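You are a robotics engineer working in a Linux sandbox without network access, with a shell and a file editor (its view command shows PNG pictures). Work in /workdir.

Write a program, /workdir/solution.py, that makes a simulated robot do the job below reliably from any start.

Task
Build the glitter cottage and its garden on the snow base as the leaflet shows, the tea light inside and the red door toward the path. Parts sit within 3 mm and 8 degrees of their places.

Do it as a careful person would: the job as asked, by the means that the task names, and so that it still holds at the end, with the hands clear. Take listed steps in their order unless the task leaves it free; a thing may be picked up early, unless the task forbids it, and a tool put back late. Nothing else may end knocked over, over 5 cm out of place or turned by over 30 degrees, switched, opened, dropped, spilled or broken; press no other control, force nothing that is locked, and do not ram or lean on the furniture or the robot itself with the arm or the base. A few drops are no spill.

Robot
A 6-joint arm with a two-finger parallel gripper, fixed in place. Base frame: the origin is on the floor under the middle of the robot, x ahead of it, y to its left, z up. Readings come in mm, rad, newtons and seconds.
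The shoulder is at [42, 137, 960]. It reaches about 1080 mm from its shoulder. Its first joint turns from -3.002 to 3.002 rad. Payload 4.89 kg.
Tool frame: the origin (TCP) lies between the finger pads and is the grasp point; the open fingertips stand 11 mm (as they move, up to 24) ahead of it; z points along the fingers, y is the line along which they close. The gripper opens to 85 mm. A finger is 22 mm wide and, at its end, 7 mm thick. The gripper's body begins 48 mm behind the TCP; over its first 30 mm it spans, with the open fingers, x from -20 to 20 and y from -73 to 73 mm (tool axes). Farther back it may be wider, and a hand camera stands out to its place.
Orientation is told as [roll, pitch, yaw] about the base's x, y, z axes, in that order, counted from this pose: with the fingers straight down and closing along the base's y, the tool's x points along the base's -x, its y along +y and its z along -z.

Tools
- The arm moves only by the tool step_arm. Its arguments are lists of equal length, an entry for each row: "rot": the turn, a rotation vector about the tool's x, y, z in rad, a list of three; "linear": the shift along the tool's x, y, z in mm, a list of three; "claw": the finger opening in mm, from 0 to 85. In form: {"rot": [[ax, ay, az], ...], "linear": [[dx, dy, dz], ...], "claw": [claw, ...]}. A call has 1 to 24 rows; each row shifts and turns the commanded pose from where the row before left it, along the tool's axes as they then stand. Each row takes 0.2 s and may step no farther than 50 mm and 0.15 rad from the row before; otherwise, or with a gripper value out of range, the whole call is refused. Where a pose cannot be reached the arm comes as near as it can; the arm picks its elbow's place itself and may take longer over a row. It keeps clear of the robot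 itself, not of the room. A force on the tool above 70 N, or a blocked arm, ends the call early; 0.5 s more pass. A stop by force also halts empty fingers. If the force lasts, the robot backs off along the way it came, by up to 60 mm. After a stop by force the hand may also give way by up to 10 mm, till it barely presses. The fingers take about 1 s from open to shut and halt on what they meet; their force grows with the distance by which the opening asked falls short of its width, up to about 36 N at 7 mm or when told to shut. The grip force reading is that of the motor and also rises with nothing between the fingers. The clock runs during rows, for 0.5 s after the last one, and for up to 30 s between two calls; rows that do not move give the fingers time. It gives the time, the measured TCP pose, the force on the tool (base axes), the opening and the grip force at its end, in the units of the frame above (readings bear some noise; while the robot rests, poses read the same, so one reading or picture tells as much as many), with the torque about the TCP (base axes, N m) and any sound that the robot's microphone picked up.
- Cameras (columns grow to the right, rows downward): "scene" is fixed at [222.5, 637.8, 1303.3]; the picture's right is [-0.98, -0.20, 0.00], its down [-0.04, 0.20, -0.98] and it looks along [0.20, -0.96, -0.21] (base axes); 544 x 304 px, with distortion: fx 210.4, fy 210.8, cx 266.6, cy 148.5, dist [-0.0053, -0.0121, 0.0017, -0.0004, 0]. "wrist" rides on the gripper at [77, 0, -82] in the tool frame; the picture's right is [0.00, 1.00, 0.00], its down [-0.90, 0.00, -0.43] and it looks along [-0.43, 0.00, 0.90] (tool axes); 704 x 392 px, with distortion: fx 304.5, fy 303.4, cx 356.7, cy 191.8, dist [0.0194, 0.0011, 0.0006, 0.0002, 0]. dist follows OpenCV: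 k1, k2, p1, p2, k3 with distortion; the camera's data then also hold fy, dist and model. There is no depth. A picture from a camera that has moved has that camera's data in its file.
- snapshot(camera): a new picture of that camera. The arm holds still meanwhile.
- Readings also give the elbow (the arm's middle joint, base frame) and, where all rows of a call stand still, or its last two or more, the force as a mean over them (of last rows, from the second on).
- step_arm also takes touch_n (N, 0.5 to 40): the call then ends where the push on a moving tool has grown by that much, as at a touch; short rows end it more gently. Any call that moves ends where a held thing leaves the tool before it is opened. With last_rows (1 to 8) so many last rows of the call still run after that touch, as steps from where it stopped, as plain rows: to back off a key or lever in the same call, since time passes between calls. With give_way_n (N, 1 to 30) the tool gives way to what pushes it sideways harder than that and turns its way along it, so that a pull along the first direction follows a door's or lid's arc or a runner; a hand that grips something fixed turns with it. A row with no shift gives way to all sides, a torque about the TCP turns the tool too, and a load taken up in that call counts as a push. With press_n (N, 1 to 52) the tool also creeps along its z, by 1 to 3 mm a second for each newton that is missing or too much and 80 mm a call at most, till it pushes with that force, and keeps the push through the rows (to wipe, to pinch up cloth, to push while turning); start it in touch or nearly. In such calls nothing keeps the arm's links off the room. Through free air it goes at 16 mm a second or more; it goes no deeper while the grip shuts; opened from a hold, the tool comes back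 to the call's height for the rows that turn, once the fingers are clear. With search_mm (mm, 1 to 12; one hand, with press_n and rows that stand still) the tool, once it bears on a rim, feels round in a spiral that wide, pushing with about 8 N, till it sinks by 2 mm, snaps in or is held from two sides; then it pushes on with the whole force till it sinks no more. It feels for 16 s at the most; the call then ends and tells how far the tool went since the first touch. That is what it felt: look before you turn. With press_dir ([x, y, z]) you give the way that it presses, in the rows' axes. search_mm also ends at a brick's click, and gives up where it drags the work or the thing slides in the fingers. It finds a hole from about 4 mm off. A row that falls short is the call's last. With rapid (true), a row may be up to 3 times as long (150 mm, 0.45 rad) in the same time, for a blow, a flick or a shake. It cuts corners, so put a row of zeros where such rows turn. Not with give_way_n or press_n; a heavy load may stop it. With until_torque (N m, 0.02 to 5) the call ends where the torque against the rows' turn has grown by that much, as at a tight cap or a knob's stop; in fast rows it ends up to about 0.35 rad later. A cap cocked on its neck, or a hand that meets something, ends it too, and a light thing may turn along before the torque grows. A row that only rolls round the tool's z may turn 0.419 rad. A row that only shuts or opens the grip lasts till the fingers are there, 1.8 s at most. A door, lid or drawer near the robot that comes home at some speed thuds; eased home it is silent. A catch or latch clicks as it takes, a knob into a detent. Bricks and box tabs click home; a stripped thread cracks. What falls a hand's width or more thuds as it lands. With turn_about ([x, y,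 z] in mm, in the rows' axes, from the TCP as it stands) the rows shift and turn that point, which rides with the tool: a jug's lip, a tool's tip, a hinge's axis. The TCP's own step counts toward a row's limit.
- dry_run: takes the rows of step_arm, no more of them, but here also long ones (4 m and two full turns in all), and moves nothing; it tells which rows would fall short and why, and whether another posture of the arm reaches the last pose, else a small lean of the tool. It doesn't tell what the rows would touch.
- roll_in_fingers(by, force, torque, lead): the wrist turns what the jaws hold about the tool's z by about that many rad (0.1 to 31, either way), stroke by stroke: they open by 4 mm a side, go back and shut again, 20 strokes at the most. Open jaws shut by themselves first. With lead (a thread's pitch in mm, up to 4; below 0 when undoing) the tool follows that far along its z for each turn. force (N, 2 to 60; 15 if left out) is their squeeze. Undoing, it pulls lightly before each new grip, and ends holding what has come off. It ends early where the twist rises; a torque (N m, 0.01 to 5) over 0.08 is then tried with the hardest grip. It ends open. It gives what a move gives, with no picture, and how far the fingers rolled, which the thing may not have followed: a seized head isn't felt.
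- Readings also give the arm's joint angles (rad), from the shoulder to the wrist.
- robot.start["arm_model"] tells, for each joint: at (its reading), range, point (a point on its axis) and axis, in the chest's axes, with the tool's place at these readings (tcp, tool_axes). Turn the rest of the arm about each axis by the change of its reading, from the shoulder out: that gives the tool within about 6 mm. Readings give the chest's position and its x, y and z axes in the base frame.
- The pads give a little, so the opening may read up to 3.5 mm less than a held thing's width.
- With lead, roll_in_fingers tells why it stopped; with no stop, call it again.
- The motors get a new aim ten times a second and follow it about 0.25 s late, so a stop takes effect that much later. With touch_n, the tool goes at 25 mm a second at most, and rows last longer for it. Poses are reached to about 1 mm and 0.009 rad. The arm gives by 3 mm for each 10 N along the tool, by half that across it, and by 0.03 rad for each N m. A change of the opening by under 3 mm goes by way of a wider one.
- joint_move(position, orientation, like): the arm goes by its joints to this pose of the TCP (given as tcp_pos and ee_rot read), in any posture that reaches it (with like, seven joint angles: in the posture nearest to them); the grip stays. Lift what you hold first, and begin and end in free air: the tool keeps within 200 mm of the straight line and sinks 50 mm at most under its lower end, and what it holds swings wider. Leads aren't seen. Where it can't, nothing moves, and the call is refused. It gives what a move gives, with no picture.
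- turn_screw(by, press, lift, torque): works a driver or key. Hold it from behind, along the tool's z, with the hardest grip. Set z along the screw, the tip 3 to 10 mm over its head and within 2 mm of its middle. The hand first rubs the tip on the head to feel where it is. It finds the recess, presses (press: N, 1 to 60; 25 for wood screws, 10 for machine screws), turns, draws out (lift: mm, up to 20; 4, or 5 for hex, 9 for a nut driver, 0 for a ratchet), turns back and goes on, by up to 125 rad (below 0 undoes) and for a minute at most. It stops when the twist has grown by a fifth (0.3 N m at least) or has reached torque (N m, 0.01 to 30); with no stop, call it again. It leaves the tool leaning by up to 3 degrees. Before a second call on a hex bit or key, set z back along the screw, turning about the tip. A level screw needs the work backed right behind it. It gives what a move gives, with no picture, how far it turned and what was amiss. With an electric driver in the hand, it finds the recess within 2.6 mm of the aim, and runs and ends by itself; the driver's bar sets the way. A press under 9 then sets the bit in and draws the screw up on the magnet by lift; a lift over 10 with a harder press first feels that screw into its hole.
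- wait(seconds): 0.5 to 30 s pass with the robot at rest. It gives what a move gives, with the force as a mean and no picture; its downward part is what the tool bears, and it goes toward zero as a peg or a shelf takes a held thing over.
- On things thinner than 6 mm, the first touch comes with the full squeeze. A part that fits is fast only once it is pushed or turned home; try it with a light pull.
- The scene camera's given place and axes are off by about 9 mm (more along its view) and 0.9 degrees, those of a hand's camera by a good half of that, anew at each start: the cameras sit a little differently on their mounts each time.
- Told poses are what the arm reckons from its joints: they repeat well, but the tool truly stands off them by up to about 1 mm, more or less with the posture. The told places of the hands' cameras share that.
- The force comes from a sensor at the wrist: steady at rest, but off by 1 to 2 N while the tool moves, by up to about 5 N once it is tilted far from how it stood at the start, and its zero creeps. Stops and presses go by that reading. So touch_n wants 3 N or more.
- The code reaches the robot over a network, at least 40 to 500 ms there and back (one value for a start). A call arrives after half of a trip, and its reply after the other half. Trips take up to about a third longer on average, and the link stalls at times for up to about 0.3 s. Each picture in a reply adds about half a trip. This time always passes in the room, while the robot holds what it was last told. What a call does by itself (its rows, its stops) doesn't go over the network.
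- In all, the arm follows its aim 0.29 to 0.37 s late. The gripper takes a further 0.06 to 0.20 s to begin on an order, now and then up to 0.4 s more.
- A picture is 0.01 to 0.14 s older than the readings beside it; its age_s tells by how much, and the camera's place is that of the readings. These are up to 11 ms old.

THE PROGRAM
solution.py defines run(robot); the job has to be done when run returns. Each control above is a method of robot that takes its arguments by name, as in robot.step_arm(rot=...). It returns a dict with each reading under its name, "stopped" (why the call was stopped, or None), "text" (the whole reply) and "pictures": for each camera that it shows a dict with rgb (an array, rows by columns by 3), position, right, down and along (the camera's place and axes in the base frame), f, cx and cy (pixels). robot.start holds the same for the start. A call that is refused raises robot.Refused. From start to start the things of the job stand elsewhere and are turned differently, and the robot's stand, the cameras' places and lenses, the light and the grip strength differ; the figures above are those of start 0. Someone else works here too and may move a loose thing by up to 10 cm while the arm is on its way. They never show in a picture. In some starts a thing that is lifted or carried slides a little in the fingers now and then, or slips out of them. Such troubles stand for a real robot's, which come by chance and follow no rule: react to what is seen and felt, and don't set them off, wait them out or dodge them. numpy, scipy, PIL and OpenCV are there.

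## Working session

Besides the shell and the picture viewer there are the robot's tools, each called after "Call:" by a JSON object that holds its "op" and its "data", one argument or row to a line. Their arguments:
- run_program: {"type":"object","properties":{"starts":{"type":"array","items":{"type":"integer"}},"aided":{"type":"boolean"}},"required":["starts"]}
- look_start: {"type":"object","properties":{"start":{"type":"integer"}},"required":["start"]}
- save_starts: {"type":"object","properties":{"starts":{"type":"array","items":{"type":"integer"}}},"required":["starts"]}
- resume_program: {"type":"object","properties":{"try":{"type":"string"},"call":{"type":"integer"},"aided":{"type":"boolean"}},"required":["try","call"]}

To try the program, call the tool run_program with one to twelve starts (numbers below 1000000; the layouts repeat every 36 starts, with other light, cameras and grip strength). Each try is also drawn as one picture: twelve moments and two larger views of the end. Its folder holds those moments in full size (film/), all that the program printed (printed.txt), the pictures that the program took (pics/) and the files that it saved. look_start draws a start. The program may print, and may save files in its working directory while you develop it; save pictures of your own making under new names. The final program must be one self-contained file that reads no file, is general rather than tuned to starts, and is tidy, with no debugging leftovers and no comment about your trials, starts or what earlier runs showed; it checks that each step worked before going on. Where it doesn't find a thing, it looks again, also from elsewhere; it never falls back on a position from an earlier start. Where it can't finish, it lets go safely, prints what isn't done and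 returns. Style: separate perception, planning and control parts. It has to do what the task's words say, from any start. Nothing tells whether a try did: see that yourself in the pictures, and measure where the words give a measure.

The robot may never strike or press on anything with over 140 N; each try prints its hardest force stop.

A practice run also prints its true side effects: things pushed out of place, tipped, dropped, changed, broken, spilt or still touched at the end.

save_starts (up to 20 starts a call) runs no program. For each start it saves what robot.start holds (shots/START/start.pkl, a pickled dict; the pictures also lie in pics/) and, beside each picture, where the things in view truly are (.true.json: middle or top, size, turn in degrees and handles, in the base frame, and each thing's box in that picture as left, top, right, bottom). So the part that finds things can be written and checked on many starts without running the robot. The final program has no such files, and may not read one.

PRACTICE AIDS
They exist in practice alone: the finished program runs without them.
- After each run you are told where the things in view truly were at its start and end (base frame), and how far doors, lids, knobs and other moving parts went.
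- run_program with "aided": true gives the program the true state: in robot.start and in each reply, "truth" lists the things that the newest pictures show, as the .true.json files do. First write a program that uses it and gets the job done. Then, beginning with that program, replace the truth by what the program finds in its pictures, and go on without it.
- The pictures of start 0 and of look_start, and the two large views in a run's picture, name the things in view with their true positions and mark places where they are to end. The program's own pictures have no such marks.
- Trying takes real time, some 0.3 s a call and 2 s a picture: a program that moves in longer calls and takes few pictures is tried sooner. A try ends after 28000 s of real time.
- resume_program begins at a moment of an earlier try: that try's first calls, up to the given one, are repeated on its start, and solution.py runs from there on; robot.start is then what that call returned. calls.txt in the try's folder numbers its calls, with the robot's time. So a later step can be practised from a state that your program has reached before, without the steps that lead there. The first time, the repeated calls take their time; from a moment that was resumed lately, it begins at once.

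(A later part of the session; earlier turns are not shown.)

```bash
cd /workdir && ls && wc -l src/*.py && cat dev/wrap.py | head -120 && grep -n "def end_grips" -A22 src/10_kit.py && cat dev/t58.py
```

```text
dev
pics
runs
shots
solution.py
src
start0
view
   154 src/00_head.py
   429 src/10_kit.py
   118 src/20_view.py
   218 src/25_fit.py
    68 src/30_table.py
   125 src/35_search.py
   137 src/37_hunt.py
   441 src/40_scene.py
    70 src/50_kin.py
   164 src/55_plan.py
   348 src/60_task.py
   103 src/70_arm.py
   191 src/75_cell.py
   247 src/78_hands.py
   178 src/80_job.py
  2991 total


import pickle as _pk, time as _time, traceback as _tb
np.set_printoptions(precision=2, suppress=True, linewidth=200)
_LOG = []; _NOTES = []
def note(*a):
    _NOTES.append(f"[{len(_LOG)}] " + " ".join("%.2f" % x if isinstance(x, (float, np.floating)) else str(x) for x in a))
    if a[0] == "TROUBLE" and sum("TROUBLE" in n for n in _NOTES) >= _MOST: raise KeyboardInterrupt("too many troubles")
    if _ECHO: print(_NOTES[-1])
_ECHO = False; _MOST = 30
def off(a, b):
    s = as_six(inverse(a) @ b)
    return "(%.2f %.2f %.2f | %.0f %.0f %.0f)" % (*s[:3], *(1000 * s[3:]))
def _strip(r):
    r = dict(r); r["pictures"] = {k: {a: b for a, b in p.items() if a != "rgb"} for k, p in (r.get("pictures") or {}).items()}
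    return r
class _Rec:
    def __init__(s, r): s._r = r; s.start = r.start; s.Refused = r.Refused
    def __getattr__(s, n):
        def f(**k):
            r = getattr(s._r, n)(**k); _LOG.append((n, k, _strip(r)))
            if r.get("stopped") or r.get("sound"): note("   !!", r.get("stopped"), r.get("sound"))
            return r
        return f
_STATES = {}
def _state(c):
    sc = c.scene; big = [sc.base, sc.rack, sc.leaflet]; g = c.grasp; t = sc.table
    return dict(mount=c.arm.mount.copy(), hand=c.arm.pose, opening=c.arm.opening, grey=c.arm.view.grey, gain=c.arm.view.gain,
                table=t and (t.pose, t.half, t.walled_side, t.wall_gaps), poses=[x.pose for x in big + sc.parts],
                holders=[big.index(p.holder) if p.holder else None for p in sc.parts],
                seats=[LEAFLET_ORDER.index(p.seat) if p.seat else None for p in sc.parts],
                grasp=g and dict(part=sc.parts.index(g.part), grip=dict(vars(g.grip)), pose=g.pose, anchor=g.anchor), by=[f.name for f in _tb.extract_stack()[-6:-2]])
_look = Cell.look
def _look_noted(c):
    v = _look(c); _STATES[len(_LOG)] = _state(c); return v
Cell.look = _look_noted
_DROP = 0.3; _dropped = set(); _skip = set(); _rng = []
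_travel = Cell.travel
def _travel_dropping(c, goal):
    if not _rng: _rng.append(np.random.default_rng(int(abs(c.start["tcp_pos"][0] * 1000 + c.start["tcp_pos"][1] * 10)) + _SEED))
    if c.grasp and c.held not in _dropped and _tb.extract_stack()[-2].name == "put":
        _dropped.add(c.held)
        route = _rng[0].random() < _DROP and c.motion.route(c.arm.pose, goal, c.arm.opening, c.load)
        if route:
            k = int(_rng[0].integers(1, len(route))); c.go(route[:k], rest=0); note("DROP", c.held.name, c.held.centre)
            c.arm.claw = c.grasp.grip.width + 5; c.arm.follow(route[k:k + 3], rest=3); p = c.held; p.pose = c.arm.pose @ c.grasp.pose; c.grasp = None; c.scene.lose(p)
            raise Surprise(f"the {p.name} was dropped")
    _travel(c, goal)
Cell.travel = _travel_dropping
_FORCE_DRAG = 1; _dragged = set(); _fill = Job.fill
def _fill_dragging(j, seat):
    lying = [p for p in j.scene.parts if p.pose is not None and not p.holder and not p.standing and p not in _dragged]
    if lying and _FORCE_DRAG:
        _dragged.update(lying)
        push = j.planner.errand(lying[0]).push(); note("  plan push", push and push.shift)
        if push: j.surveyed = False; return j.handling.push(push)
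    return _fill(j, seat)
Job.fill = _fill_dragging
_build = Job.build
def _build_on(j):
    while True:
        r = _build(j)
        if not (r and _DROP and j.open_seats): return r
        s = j.open_seats[0]; i = LEAFLET_ORDER.index(s); note("SKIP", s.kind.name, r); print("SKIP", s.kind.name, r[:60])
        if j.cell.grasp: j.finish()
        _skip.update(LEAFLET_ORDER[i:6] if 0 < i < 3 else [s])
Job.build = _build_on
Job.open_seats = property(lambda j: [s for s in LEAFLET_ORDER if not j.scene.is_filled(s) and s not in _skip])
_inspect = Cell.inspect
Cell.inspect = lambda c: True if _skip else _inspect(c)
_SEED = 1
_run = run
def run(robot):
    try: _run(_Rec(robot))
    except BaseException:
        note(_tb.format_exc()); print(_tb.format_exc()[-90:])
    finally:
        _pk.dump((_strip(robot.start), _LOG), open("log.pkl", "wb")); _pk.dump(_STATES, open("states.pkl", "wb")); open("notes.txt", "w").write("\n".join(_NOTES) + "\n")
        print("cpu", round(_time.process_time()))
339:def end_grips(length):
340-    """Grips on a round part that lies against something, between its foot and its top."""
341-    return [pinch((0, 0, length / 2), length, np.array([[0, 0, 1], [side, 0, 0], [0, side, 0]]), bite, cost=4, play=BY_CORNERS)
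342-            for side in (-1, 1) for bite in (4, 1.5)]
343-
344-
345-@dataclass(frozen=True, eq=False)
346-class Kind:
347-    name: str
348-    solid: Solid
349-    grips: list
350-    sides: int = 36     # in how many turns about the part's z each grip can be taken
351-    alike: int = 36     # in how many turns the part looks the same
352-    bristly: bool = False   # its outline is too rough to measure small slides by
353-
354-    @property
355-    def flat(self):
356-        return self.sides == 2
357-
358-    @property
359-    def round(self):
360-        return self.sides > 4
361-
import st
from st import *
L=Log('021_start10'); V=[L.view(i) for i in (627,629,632)]; sc=L.scene(632); p=[q for q in sc.parts if q.kind is SNOWMAN][0]
st.ECHO=True
print(sc.find_fallen(p,np.array([122.5,-876,754]),V))
M=Motion(Kinematics(L.R.start),sc); P=Planner(M); seat=[s for s in LEAFLET_ORDER if s.kind is SNOWMAN][0]
print(sc.table.wall_gaps, sc.table.wall_room(p.corners).min())
for M.brush in (0,3):
    e=P.errand(p); here=Place(p.rest)
    print([(row[0].width,np.isfinite(e.strain(here,row)+np.array([g.cost for g in row])).sum()) for row in p.kind.rows if row[0].width>30]); t=e.staged(seat); print(t and (t.grip.width,t.cost))
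d=e.push(); print(d and d.shift)
M.brush=0
for row in p.kind.rows:
    if row[0].width>30 and row[0].pose[0,1]>0:
        sh=hand_shape(row[0].ajar,54)
        for g in row:
            H=p.rest@g.pose
            if H[2,2]<-.7:
                C=apply(H,sh.corners); print(g.cost,np.degrees(np.arccos(-H[2,2])).round(),M.comfortable(H)[0],M.kinematics.solve(H)[1].round(),'wall',sc.table.wall_room(C).min().round(1),'arm',(sc.table.wall_room(M.arm_spheres(H[None])).min()-50).round(),'floor',(C[:,2].min()-sc.table.height).round(1))
```

```bash
cd /workdir && cat src/00_head.py src/10_kit.py
```

```text
"""Builds the glitter cottage and its garden on the snow base.

The file runs from the bottom up: geometry and the kit's measures, perception,
planning, control, and last the job itself. Lengths are in mm, angles in rad.
"""
import contextlib
import itertools
from dataclasses import dataclass, field, replace
from functools import cached_property, lru_cache

import cv2
import numpy as np
from scipy import ndimage
from scipy.optimize import least_squares
from scipy.spatial import ConvexHull
from scipy.spatial.transform import Rotation


# =============================================================================
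# Geometry
# =============================================================================

UP = np.array([0.0, 0.0, 1.0])
FINGERS_DOWN = np.diag([-1.0, 1.0, -1.0])


class Trouble(Exception):
    """A step did not work out."""


class Surprise(Trouble):
    """Things are not where they were last seen."""


class Impasse(Trouble):
    """There is no plan for things as they were last seen."""


def frame(position=(0, 0, 0), rotation=None):
    """A pose as a 4 x 4 matrix."""
    pose = np.eye(4)
    pose[:3, 3] = position
    if rotation is not None:
        pose[:3, :3] = rotation
    return pose


def turn(vector):
    return Rotation.from_rotvec(vector).as_matrix()


def turn_vector(rotation):
    return Rotation.from_matrix(rotation).as_rotvec()


def upright(x, y, z, yaw=0.0):
    return frame((x, y, z), turn(UP * yaw))


def nudge(six):
    """The pose made of a shift and a rotation vector."""
    return frame(six[:3], turn(six[3:]))


def as_six(pose):
    return np.r_[pose[:3, 3], turn_vector(pose[:3, :3])]


def inverse(pose):
    return np.linalg.inv(pose)


def apply(pose, points):
    return np.asarray(points, float) @ pose[:3, :3].T + pose[:3, 3]


def shifted(pose, shift):
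    return frame(pose[:3, 3] + shift, pose[:3, :3])


def raised(pose, height):
    return shifted(pose, UP * height)


def spun(pose, yaw):
    """A pose turned about its own z."""
    return pose @ upright(0, 0, 0, yaw)


def turns(count, span=2 * np.pi):
    return np.arange(count) * span / count


def yaw_of(pose):
    return np.arctan2(pose[1, 0], pose[0, 0])


def lean_of(pose):
    return np.arccos(np.clip(pose[2, 2], -1, 1))


def heading(angle):
    return np.array([np.cos(angle), np.sin(angle), 0.0])


def wrap(angle, period=2 * np.pi):
    return (angle + period / 2) % period - period / 2


def norm(vectors):
    return np.linalg.norm(vectors, axis=-1)


def unit(vectors):
    return vectors / np.maximum(norm(vectors), 1e-9)[..., None]


def swing(a, b):
    """The smallest rotation that takes the direction a to b."""
    axis = np.cross(a, b)
    return turn(unit(axis) * np.arctan2(norm(axis), np.dot(a, b)))


def gap_between(a, b):
    """Distance and angle between two poses."""
    return norm(a[:3, 3] - b[:3, 3]), norm(turn_vector(a[:3, :3].T @ b[:3, :3]))


def blend(a, b, share):
    rotation = a[:3, :3] @ turn(share * turn_vector(a[:3, :3].T @ b[:3, :3]))
    return frame(a[:3, 3] + share * (b[:3, 3] - a[:3, 3]), rotation)


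def line_of_poses(a, b, step=40.0, turn_step=0.12):
    """Poses from just after a up to b, on a straight line."""
    distance, angle = gap_between(a, b)
    count = max(1, int(np.ceil(max(distance / step, angle / turn_step))))
    return [blend(a, b, (i + 1) / count) for i in range(count)]


def hand_rotation(yaw, pitch=0.0):
    """Fingers down, the camera looking toward yaw; pitch swings the fingers that way too."""
    return turn(UP * yaw) @ turn([0, -pitch, 0]) @ FINGERS_DOWN


def way_up(hands):
    """The steepest way along which the pads slide off what is between them."""
    closing = hands[..., :3, 1]
    return unit(UP - closing * closing[..., 2:])


def told_pose(reply):
    return frame(reply["tcp_pos"], Rotation.from_euler("xyz", reply["ee_rot"]).as_matrix() @ FINGERS_DOWN)



# =============================================================================
# Shapes of the kit and of the hand
# =============================================================================

class Piece:
    """A convex piece of one colour. Only the outlines of crisp pieces are measured."""

    def __init__(self, points, colour, crisp=True):
        hull = ConvexHull(points)
        _, first, face = np.unique(hull.equations.round(4), axis=0, return_index=True, return_inverse=True)
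        self.planes, self.corners = hull.equations[first], hull.points[hull.vertices]
        self.triangles, self.normals = hull.points[hull.simplices], hull.equations[:, :3]
        self.colour, self.crisp = colour, crisp
        self.edges = [(*hull.points[np.delete(simplex, k)], face[i], face[j])
                      for i, simplex in enumerate(hull.simplices)
                      for k, j in enumerate(hull.neighbors[i]) if i < j and face[i] != face[j]]


def block(xs, ys, zs, colour, crisp=True):
    return Piece(list(itertools.product(xs, ys, zs)), colour, crisp)


def panel(outline, ys, colour, crisp=True):
    """An outline of (x, z) points, thickened along y."""
    return Piece([(x, y, z) for x, z in outline for y in ys], colour, crisp)


def slab(outline, zs, colour, crisp=True):
    """An outline of (x, y) points, thickened along z."""
    return Piece([(x, y, z) for x, y in outline for z in zs], colour, crisp)


def oval(x, y, a, b=None, count=28):
    angles = (np.arange(count) + 0.5) * 2 * np.pi / count
    swell = 2 / (1 + np.cos(np.pi / count))
    return np.c_[x + swell * a * np.cos(angles), y + swell * (b or a) * np.sin(angles)]


def turned(profile, colour, crisp=True, count=28):
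    """A round piece from its (radius, z) profile."""
    return Piece([(x, y, z) for radius, z in profile for x, y in oval(0, 0, radius, count=count)], colour, crisp)


def ball(radius, height, colour, crisp=True):
    angles = np.linspace(-1.35, 1.35, 8)
    return turned(zip(radius * np.cos(angles), height + radius * np.sin(angles)), colour, crisp, count=16)


class Solid:
    """A rigid thing made of convex pieces, with samples along its edges and on its skin."""

    SKIN_POINTS = 2000

    def __init__(self, pieces, spacing=2.0):
        self.pieces = pieces
        self.colours = np.array([piece.colour for piece in pieces])
        self.planes = np.vstack([piece.planes for piece in pieces])
        self.first = np.cumsum([0] + [len(piece.planes) for piece in pieces])[:-1]
        self.corners = np.vstack([piece.corners for piece in pieces])
        self.low, self.high = self.corners.min(0), self.corners.max(0)
        self.centre = (self.low + self.high) / 2
        self.radius = norm(self.corners - self.centre).max()
        self.spacing = spacing

    @cached_property
    def rims(self):
        """Samples of the edges: point, direction, two faces, piece, length, and whether both faces lie bare."""
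        rows = []
        for index, piece in enumerate(self.pieces):
            for a, b, *faces in piece.edges if piece.crisp else ():
                length = norm(b - a)
                count = max(1, round(length / self.spacing))
                rows += [(a + (b - a) * (i + 0.5) / count, (b - a) / length, self.first[index] + np.array(faces),
                          index, length / count) for i in range(count) if length > 0.3]
        columns = [np.array(column) for column in zip(*rows)]
        normals = self.planes[columns[2], :3]
        inward = unit(normals[:, ::-1] - normals * (normals[:, 0] * normals[:, 1]).sum(1)[:, None, None])
        bare = self.distance(columns[0][:, None] + 0.1 * normals - 0.2 * inward) > 0.01
        return [column[bare.any(1)] for column in columns + [bare.all(1)]]

    @cached_property
    def areas(self):
        triangles = np.vstack([piece.triangles for piece in self.pieces])
        return triangles, norm(np.cross(triangles[:, 1] - triangles[:, 0], triangles[:, 2] - triangles[:, 0])) / 2

    @property
    def skin_area(self):
        """The area that each point of the skin stands for."""
        return self.areas[1].sum() / self.SKIN_POINTS

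    @cached_property
    def skin(self):
        """Points spread evenly over the outer surface, with their normals and colours."""
        triangles, areas = self.areas
        normals = np.vstack([piece.normals for piece in self.pieces])
        colours = np.repeat(self.colours, [len(piece.normals) for piece in self.pieces])
        steps = np.arange(self.SKIN_POINTS) + 0.5
        which = np.searchsorted(np.cumsum(areas), steps * self.skin_area)
        a, b = np.sqrt(steps * 0.754878 % 1), steps * 0.569840 % 1
        points = np.einsum("nk,nkj->nj", np.c_[1 - a, a * (1 - b), a * b], triangles[which])
        outside = self.distance(points + 0.05 * normals[which]) > 0.04
        return points[outside], normals[which][outside], colours[which][outside]

    @cached_property
    def probes(self):
        """Points a few mm apart on the edges, to test for collisions."""
        points = np.vstack([np.linspace(a, b, int(norm(b - a) / 4) + 2) for piece in self.pieces
                            for a, b, *_ in piece.edges])
        return points[np.unique(np.round(points / max(3, self.radius / 14)), axis=0, return_index=True)[1]]

    @cached_property
    def outline(self):
        """The corners of a plate's outline, in its middle plane."""
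        corners = np.unique(np.vstack([piece.corners * [1, 0, 1] for piece in self.pieces if piece.crisp]).round(2), axis=0)
        ring = np.array([heading(angle + 0.1)[[0, 2, 1]] for angle in turns(12)])
        cover = (self.distance(corners[:, None] + 0.3 * ring) < 0).mean(1)
        return corners[(abs(cover - 0.5) > 0.05) & (cover < 1)]

    def distance(self, points):
        """How far points lie outside the solid, at least."""
        heights = points @ self.planes[:, :3].T + self.planes[:, 3]
        return np.maximum.reduceat(heights, self.first, axis=-1).min(-1)

    def cast(self, origin, rays):
        """How far each unit ray goes to meet the solid (inf for a miss), and which piece it meets."""
        depth, piece = np.full(len(rays), np.inf), np.zeros(len(rays), int)
        near = norm(np.cross(rays, self.centre - origin)) < self.radius
        if near.any():
            slope = rays[near] @ self.planes[:, :3].T + 1e-12
            reach = -(self.planes[:, :3] @ origin + self.planes[:, 3]) / slope
            enter = np.maximum.reduceat(np.where(slope < 0, reach, -np.inf), self.first, axis=1)
            leave = np.minimum.reduceat(np.where(slope > 0, reach, np.inf), self.first, axis=1)
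            enter[(enter > leave) | (enter < 0)] = np.inf
            depth[near], piece[near] = enter.min(1), enter.argmin(1)
        return depth, piece


WIDE_OPEN = 85.0
CAMERA_SLANT = 0.443
BASE_HEIGHT = 14.0
HOUSE_HEIGHT = 132.0
HOLE_DEPTH = 7.0
SLOT_DEPTH = 10.0
RACK_FLOOR = 5.0
RACK_GROOVE_DEPTH = 11.0
GROOVES = (-110, -66, -22, 22, 66, 110)
FACES = (-1.5, 1.5)
HOLES = ((0, 28, 18.4), (-85, 50, 9.9), (85, 50, 9.9), (-75, -22, 9.9), (80, -20, 12.9), (-30, -40, 7.9))
SLOTS = ((0, 58, 45.5), (0, -2, 45.5), (-58, -68, 35.5), (58, -68, 35.5))
STONES = ((3, -15), (-3, -29), (3, -43), (-3, -57), (3, -71))


def base_shape():
    """The snow base; its frame lies in its top, with the path toward -y."""
    outline = np.vstack([oval(x, y, 10, count=16) for x in (-100, 100) for y in (-70, 70)])
    film = (0, 0.02)
    return Solid([slab(outline, (-0.02, 0), "white"), slab(outline, (-BASE_HEIGHT, -0.02), "shade", False)]
                 + [slab(oval(*hole), film, "socket") for hole in HOLES]
                 + [block((x - half, x + half), (y - 1.68, y + 1.68), film, "socket") for x, y, half in SLOTS]
                 + [slab(oval(x, y, 8.1, 5.8, count=12), film, "stone") for x, y in STONES], spacing=3.0)


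def rack_shape():
    rails = [block((-50, 50), (y + side * 2.1, y + side * 8.9), (RACK_FLOOR, RACK_FLOOR + RACK_GROOVE_DEPTH), "wood")
             for y in GROOVES for side in (-1, 1)]
    return Solid([block((-50, 50), (-125, 125), (0, RACK_FLOOR), "wood")] + rails, spacing=4.0)


def leaflet_shape():
    """The leaning leaflet with its prop; its frame lies in the middle of its foot, and it leans toward +x."""
    sheet = Piece([(x + depth, y, z) for x, z in ((0, 3), (149, 263.5)) for y in (-210, 210) for depth in (0, 1.5)], "paper")
    prop = Piece([(x, y, z) for x, z in ((6, 0), (193, 0), (153, 258)) for y in (-200, 200)], "shade", False)
    return Solid([sheet, prop], spacing=6.0)


def window(half, height):
    return block((-half, half), (-1.55, 1.55), (height - half, height + half), "pane", False)


def gable_shape(feature):
    def eave(x):
        return x, 100 - abs(x) * 0.748

    horns = [panel([(side * 36.9, 36), (side * 45, 36), eave(side * 45), eave(side * 38.3), (side * 36.9, 68.5)],
                   FACES, "blue") for side in (-1, 1)]
    middle = panel([(-33.1, 36), (33.1, 36), (33.1, 71), eave(32), eave(0), eave(-32), (-33.1, 71)], FACES, "blue")
    return Solid([block((-45, 45), FACES, (0, 36), "blue"), middle, window(7.5, 73), feature] + horns)


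def wall_shape():
    legs = [block(xs, FACES, (0, 26.5), "pink") for xs in ((-40, -31.9), (-28.1, 28.1), (31.9, 40))]
    return Solid([block((-40, 40), FACES, (26.5, 58), "pink"), window(11, 32)] + legs)


def fence_shape():
    pickets = [panel([(x - 4.5, 19), (x + 4.5, 19), (x + 4.5, 31), (x, 36), (x - 4.5, 31)], FACES, "ivory")
               for x in np.linspace(-30.5, 30.5, 6)]
    return Solid([block((-35, 35), FACES, (0, 19), "ivory")] + pickets, spacing=1.5)


def roof_shape():
    slopes = [panel([(side * 55, 0), (side * 55, 3.6), (0, 44.8), (0, 41)], (-46, 46), "white") for side in (-1, 1)]
    gloom = panel([(-52, 0), (52, 0), (0, 39)], (-43, 43), "shade", False)
    return Solid(slopes + [gloom, block((-9, 9), (-9, 9), (38, 67.3), "red"),
                           block((-9.1, 9.1), (-9.1, 9.1), (67.3, 68.9), "white")], spacing=3.0)


def foot(radius, height, colour):
    return turned([(radius - 0.6, 0), (radius, 1), (radius, height)], colour, count=36)


def light_shape():
    return Solid([foot(17.9, 16.6, "ivory"), turned([(2.9, 16.6), (4.7, 23), (0.5, 34.5)], "amber", count=12)])


def tree_shape(colour):
    crown = turned([(11.1, 12), (12.9, 15), (12.8, 25), (9.6, 38), (5.8, 52), (1.7, 66)], colour, count=12)
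    return Solid([foot(9.5, 12, "wood"), crown])


def lantern_shape():
    return Solid([foot(7.5, 12.3, "black"), turned([(2.1, 12.3), (2.1, 46)], "black", count=12),
                  turned([(5.5, 46), (6.1, 58)], "amber", count=16),
                  turned([(7, 58), (0.5, 64.3)], "black", count=16)])


def snowman_shape():
    """The nose points along -y."""
    nose = Piece([(x, -9, 37 + z) for x, z in oval(0, 0, 1.8, count=6)] + [(0, -15.5, 37)], "carrot", False)
    return Solid([foot(12.5, 10.5, "snow"), ball(13.7, 19.7, "snow"), ball(10, 37.5, "snow"),
                  turned([(10, 28.5), (10, 31.5)], "red", False, 16), nose,
                  turned([(10, 43.7), (10, 45.2)], "black", count=16),
                  turned([(6, 45.2), (6, 54)], "black", count=16)])


def fingertip_lead(opening):
    """How far the fingertips stand ahead of the TCP."""
    return 24.3 - 57 * (1 - np.sqrt(1 - (opening / 114 - 0.1) ** 2))


@lru_cache(maxsize=None)
def fingers_shape(opening):
    """Both fingers with their links, in the tool frame."""
    inner, tip = opening / 2, fingertip_lead(opening)
    knuckle_y, knuckle_z = 55 + opening * 0.09, -63 - opening * 0.28
    outlines = [(11, [(inner, tip), (inner + 7.5, tip), (inner + 9, tip - 38), (inner, tip - 38)]),
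                (14, [(inner + 2, tip - 36), (inner + 13, tip - 28), (inner + 31, tip - 47), (inner + 28, tip - 57),
                      (inner + 2, tip - 49)]),
                (14, [(inner + 20, tip - 52), (inner + 31, tip - 47), (knuckle_y + 7, knuckle_z),
                      (knuckle_y, knuckle_z - 7), (knuckle_y - 6, knuckle_z)]),
                (20, [(inner + 2, tip - 42), (inner + 13, tip - 40), (20, -80), (7, -77)])]
    return Solid([Piece([(x, side * y, z) for y, z in outline for x in (-half, half)], "hand", False)
                  for half, outline in outlines for side in (-1, 1)])


@lru_cache(maxsize=None)
def hand_shape(opening, shut=None):
    """The gripper with its camera, in the tool frame; with shut, also the pads once they have closed to that."""
    pads = fingers_shape(shut).pieces[:2] if shut else []
    return Solid(fingers_shape(opening).pieces + pads + [
        turned([(38, -150), (38, -82)], "hand", count=12), block((-30, 30), (-38, 38), (-82, -62), "hand"),
        block((60, 102), (-22, 22), (-120, -72), "hand"), block((30, 90), (-15, 15), (-148, -105), "hand"),
        block((-64, -30), (-24, 24), (-118, -68), "hand")])


# =============================================================================
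# The parts, their grips and their seats
# =============================================================================

# How far a gripped part may sit off its place between the pads: along and around the tool's axes.
BY_FACES = (0.6, 0.6, 0.4, 0.003, 0.01, 0.004)
BY_ROUND = (0.6, 0.7, 0.35, 0.012, 0.008, 0.008)
BY_CORNERS = (0.8, 0.7, 0.6, 0.03, 0.04, 0.06)


@dataclass(frozen=True, eq=False)
class Grip:
    """The hand's pose in a thing's frame, the point between the pads, and the thing's width there."""
    pose: np.ndarray
    middle: np.ndarray
    width: float
    cost: float = 0.0
    slack: float = 13.0
    precise: bool = False
    edgewise: bool = False
    play: tuple = BY_FACES

    @property
    def ajar(self):
        """The opening at which the fingers pass over the thing."""
        return min(WIDE_OPEN, round(self.width + self.slack))

    def spun(self, yaw):
        return replace(self, pose=upright(0, 0, 0, yaw) @ self.pose, middle=turn(UP * yaw) @ self.middle)


def pinch(middle, width, rotation, bite, slide=0.0, **traits):
    """A grip whose pads reach past its middle by bite, and lie off it by slide along their breadth."""
    middle = np.array(middle, float)
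    position = middle - rotation[:, 2] * (fingertip_lead(width) - bite) + rotation[:, 0] * slide
    return Grip(frame(position, rotation), middle, width, **traits)


def pitched_grips(width, holds, precise_up_to, farthest, step=10, cost=0.0, play=BY_ROUND):
    """Grips that close along y, for each hold (x, z, bite, slide) and pitch; the first hold is the best."""
    return [pinch((x, 0, z), width, hand_rotation(0, pitch), bite, slide * np.sign(pitch),
                  cost=cost + 1.5 * abs(pitch) + 2 * np.clip(-pitch, 0, 0.35) + 0.5 * (index > 0), play=play,
                  precise=index == 0 and precise_up_to is not None and abs(pitch) < np.radians(precise_up_to + 1))
            for index, (x, z, bite, slide) in enumerate(holds)
            for pitch in np.radians(np.arange(-farthest, farthest + 1, step))]


def face_grips(middle, corner):
    """Grips on a plate's faces: at the middle of its top, at its upper corners, and from below at its lower ones."""
    x, z = corner
    below = pitched_grips(3, [(x, 9, 7, 0), (-x, 9, 7, 0)], None, 180, step=15, play=BY_FACES)
    return (pitched_grips(3, [middle, (x, z, 8, 0), (-x, z, 8, 0)], 40, 90, play=BY_FACES)
            + [grip for grip in below if grip.pose[0, 2] * grip.middle[0] < 1 and grip.pose[2, 2] > -0.6])


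def edge_grips(first, second, inward, leans=(0, 20, 35, 45, 55), cost=1.0):
    """Grips on a plate that lies flat, between two points (x, z) of its rim; the fingers lean to point inward."""
    first, second, inward = (np.array([x, 0, z], float) for x, z in (first, second, inward))
    middle, across, grips = (first + second) / 2, unit(second - first), []
    inward = unit(inward - across * (inward @ across))
    for face, lean, closing in itertools.product((-1, 1), np.radians(leans), (across, -across)):
        down = np.array([0, face, 0])
        along = down * np.cos(lean) + inward * np.sin(lean)
        rotation = np.array([np.cross(closing, along), closing, along]).T
        lowest = middle + 0.8 * down - (2.3 / np.tan(2 * lean) * inward if lean else 0)
        grip = pinch(lowest, norm(second - first), rotation, 0, -11 * np.sign(lean * rotation[:, 0] @ down),
                     cost=cost + lean, edgewise=True, play=BY_CORNERS)
        grips.append(replace(grip, middle=middle))
    return grips


def end_grips(length):
    """Grips on a round part that lies against something, between its foot and its top."""
    return [pinch((0, 0, length / 2), length, np.array([[0, 0, 1], [side, 0, 0], [0, side, 0]]), bite, cost=4, play=BY_CORNERS)
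            for side in (-1, 1) for bite in (4, 1.5)]


@dataclass(frozen=True, eq=False)
class Kind:
    name: str
    solid: Solid
    grips: list
    sides: int = 36     # in how many turns about the part's z each grip can be taken
    alike: int = 36     # in how many turns the part looks the same
    bristly: bool = False   # its outline is too rough to measure small slides by

    @property
    def flat(self):
        return self.sides == 2

    @property
    def round(self):
        return self.sides > 4

    def admits(self, grip):
        """Whether the open hand clears the part, and the pads close on nothing but their hold."""
        hand, probes = hand_shape(grip.ajar), apply(inverse(grip.pose), self.solid.probes)
        return (min(hand.distance(probes).min(), self.solid.distance(apply(grip.pose, hand.corners)).min()) > 1.5
                and (grip.edgewise or fingers_shape(grip.width).distance(probes).min() > -0.8))

    @cached_property
    def rows(self):
        """For each grip, the cheapest first, its turns about z; those that the part does not admit cost inf."""
        rows = [[grip.spun(yaw) for yaw in turns(self.sides)] for grip in sorted(self.grips, key=lambda grip: grip.cost)]
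        return [[grip if self.admits(grip) else replace(grip, cost=np.inf) for grip in row] for row in rows]


DOOR = block((-11, 11), (-3.5, -1.4), (10, 50), "red", False)
GABLE_GRIPS = (face_grips((0, 84, 14, 0), (30, 60)) + edge_grips((26, 0), (40, 71), (-1, 0), (20, 35, 45, 55))
               + edge_grips((45.5, 0), (45.5, 71.3), (-1, 0), (0,)))
TREE_GRIPS = pitched_grips(25, [(0, 20, 6.5, 0), (0, 20, 4, 5)], 30, 130) + end_grips(66)

TEA_LIGHT = Kind("tea light", light_shape(), (
    pitched_grips(36, [(0, 13.8, 2.6, 0), (0, 10.5, 3.5, -5)], 15, 130, step=5) + end_grips(34.5)))
DOOR_GABLE = Kind("door gable", gable_shape(DOOR), GABLE_GRIPS, sides=2, alike=1)
WINDOW_GABLE = Kind("window gable", gable_shape(window(10, 42)), GABLE_GRIPS, sides=2, alike=2)
SIDE_WALL = Kind("side wall", wall_shape(), sides=2, alike=2, grips=(
    face_grips((0, 48, 10, 0), (28, 46))
    + edge_grips((-40, 44), (40, 44), (0, -1)) + edge_grips((20, 0), (20, 58), (-1, 0), cost=1.5)
    + edge_grips((-40, 16), (40, 16), (0, 1), (0, 20, 35), 2.5) + edge_grips((-14, 0), (-14, 58), (-1, 0), (20, 35), 2.5)
    + edge_grips((-40, 20), (40, 20), (0, -1), (20, 35), 2.5) + edge_grips((-40, 44), (40, 44), (0, 1), (20, 35), 2.5)))
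FENCE = Kind("fence", fence_shape(), sides=2, alike=2, grips=(
    face_grips((0, 26, 10, 0), (24, 24))
    + edge_grips((-35, 26), (35, 26), (0, -1)) + edge_grips((18.3, 0), (18.3, 36), (-1, 0), cost=2)
    + edge_grips((-35, 12), (35, 12), (0, 1), (0, 20, 35), 2.5) + edge_grips((-18.3, 0), (-18.3, 36), (-1, 0), (20, 35), 2.5)
    + edge_grips((-35, 12), (35, 12), (0, -1), (20, 35), 2.5) + edge_grips((-35, 26), (35, 26), (0, 1), (20, 35), 2.5)))
ROOF = Kind("roof", roof_shape(), sides=4, alike=2, grips=(
    pitched_grips(18, [(0, 58, 9, 0), (0, 60, 6, 0)], 60, 110, play=BY_FACES)
    + [grip.spun(np.pi / 4) for grip in pitched_grips(25.5, [(0, 59, 7, 0)], 50, 60, cost=2, play=BY_CORNERS)]))
GREEN_TREE = Kind("green tree", tree_shape("fir"), TREE_GRIPS, bristly=True)
CREAM_TREE = Kind("cream tree", tree_shape("straw"), TREE_GRIPS, bristly=True)
LANTERN = Kind("lantern", lantern_shape(), (
    pitched_grips(13, [(0, 55, 8, 0), (0, 54, 3.5, 7)], 30, 130) + pitched_grips(15, [(0, 7, 3, 4)], None, 150, cost=1)
    + end_grips(64.3)))
SNOWMAN = Kind("snowman", snowman_shape(), alike=1, grips=(
    pitched_grips(27, [(0, 19.7, 6.5, 0), (0, 19.7, 4, 5)], 30, 130) + end_grips(54)))

RACK_GRIPS = [pinch((0, GROOVES[0], 12), 17.8, hand_rotation(yaw), 4.5) for yaw in turns(2)]
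# One finger goes into an empty socket, the other over the edge.
BASE_GRIPS = [pinch(middle, width, hand_rotation(yaw + flip), 5, slack=7) for flip in turns(2)
              for middle, width, yaw in (((98.4, -20, 0), 23.3, np.pi / 2), ((0, 61.4, 0), 37.2, 0))]


@dataclass(frozen=True, eq=False)
class Seat:
    """Where a part ends, in the base's frame, and how far it travels down in its guides to get there."""
    kind: Kind
    pose: np.ndarray
    depth: float


def socket(kind, place):
    depth = SLOT_DEPTH if kind.flat else HOLE_DEPTH
    return Seat(kind, upright(*place[:2], -depth), depth)


LEAFLET_ORDER = (
    socket(TEA_LIGHT, HOLES[0]), socket(WINDOW_GABLE, SLOTS[0]), socket(DOOR_GABLE, SLOTS[1]),
    Seat(SIDE_WALL, upright(-35, 28, 0, np.pi / 2), 39), Seat(SIDE_WALL, upright(35, 28, 0, np.pi / 2), 39),
    Seat(ROOF, upright(0, 28, 49), 14),
    socket(GREEN_TREE, HOLES[1]), socket(GREEN_TREE, HOLES[2]), socket(CREAM_TREE, HOLES[3]),
    socket(LANTERN, HOLES[5]), socket(SNOWMAN, HOLES[4]), socket(FENCE, SLOTS[2]), socket(FENCE, SLOTS[3]))
```

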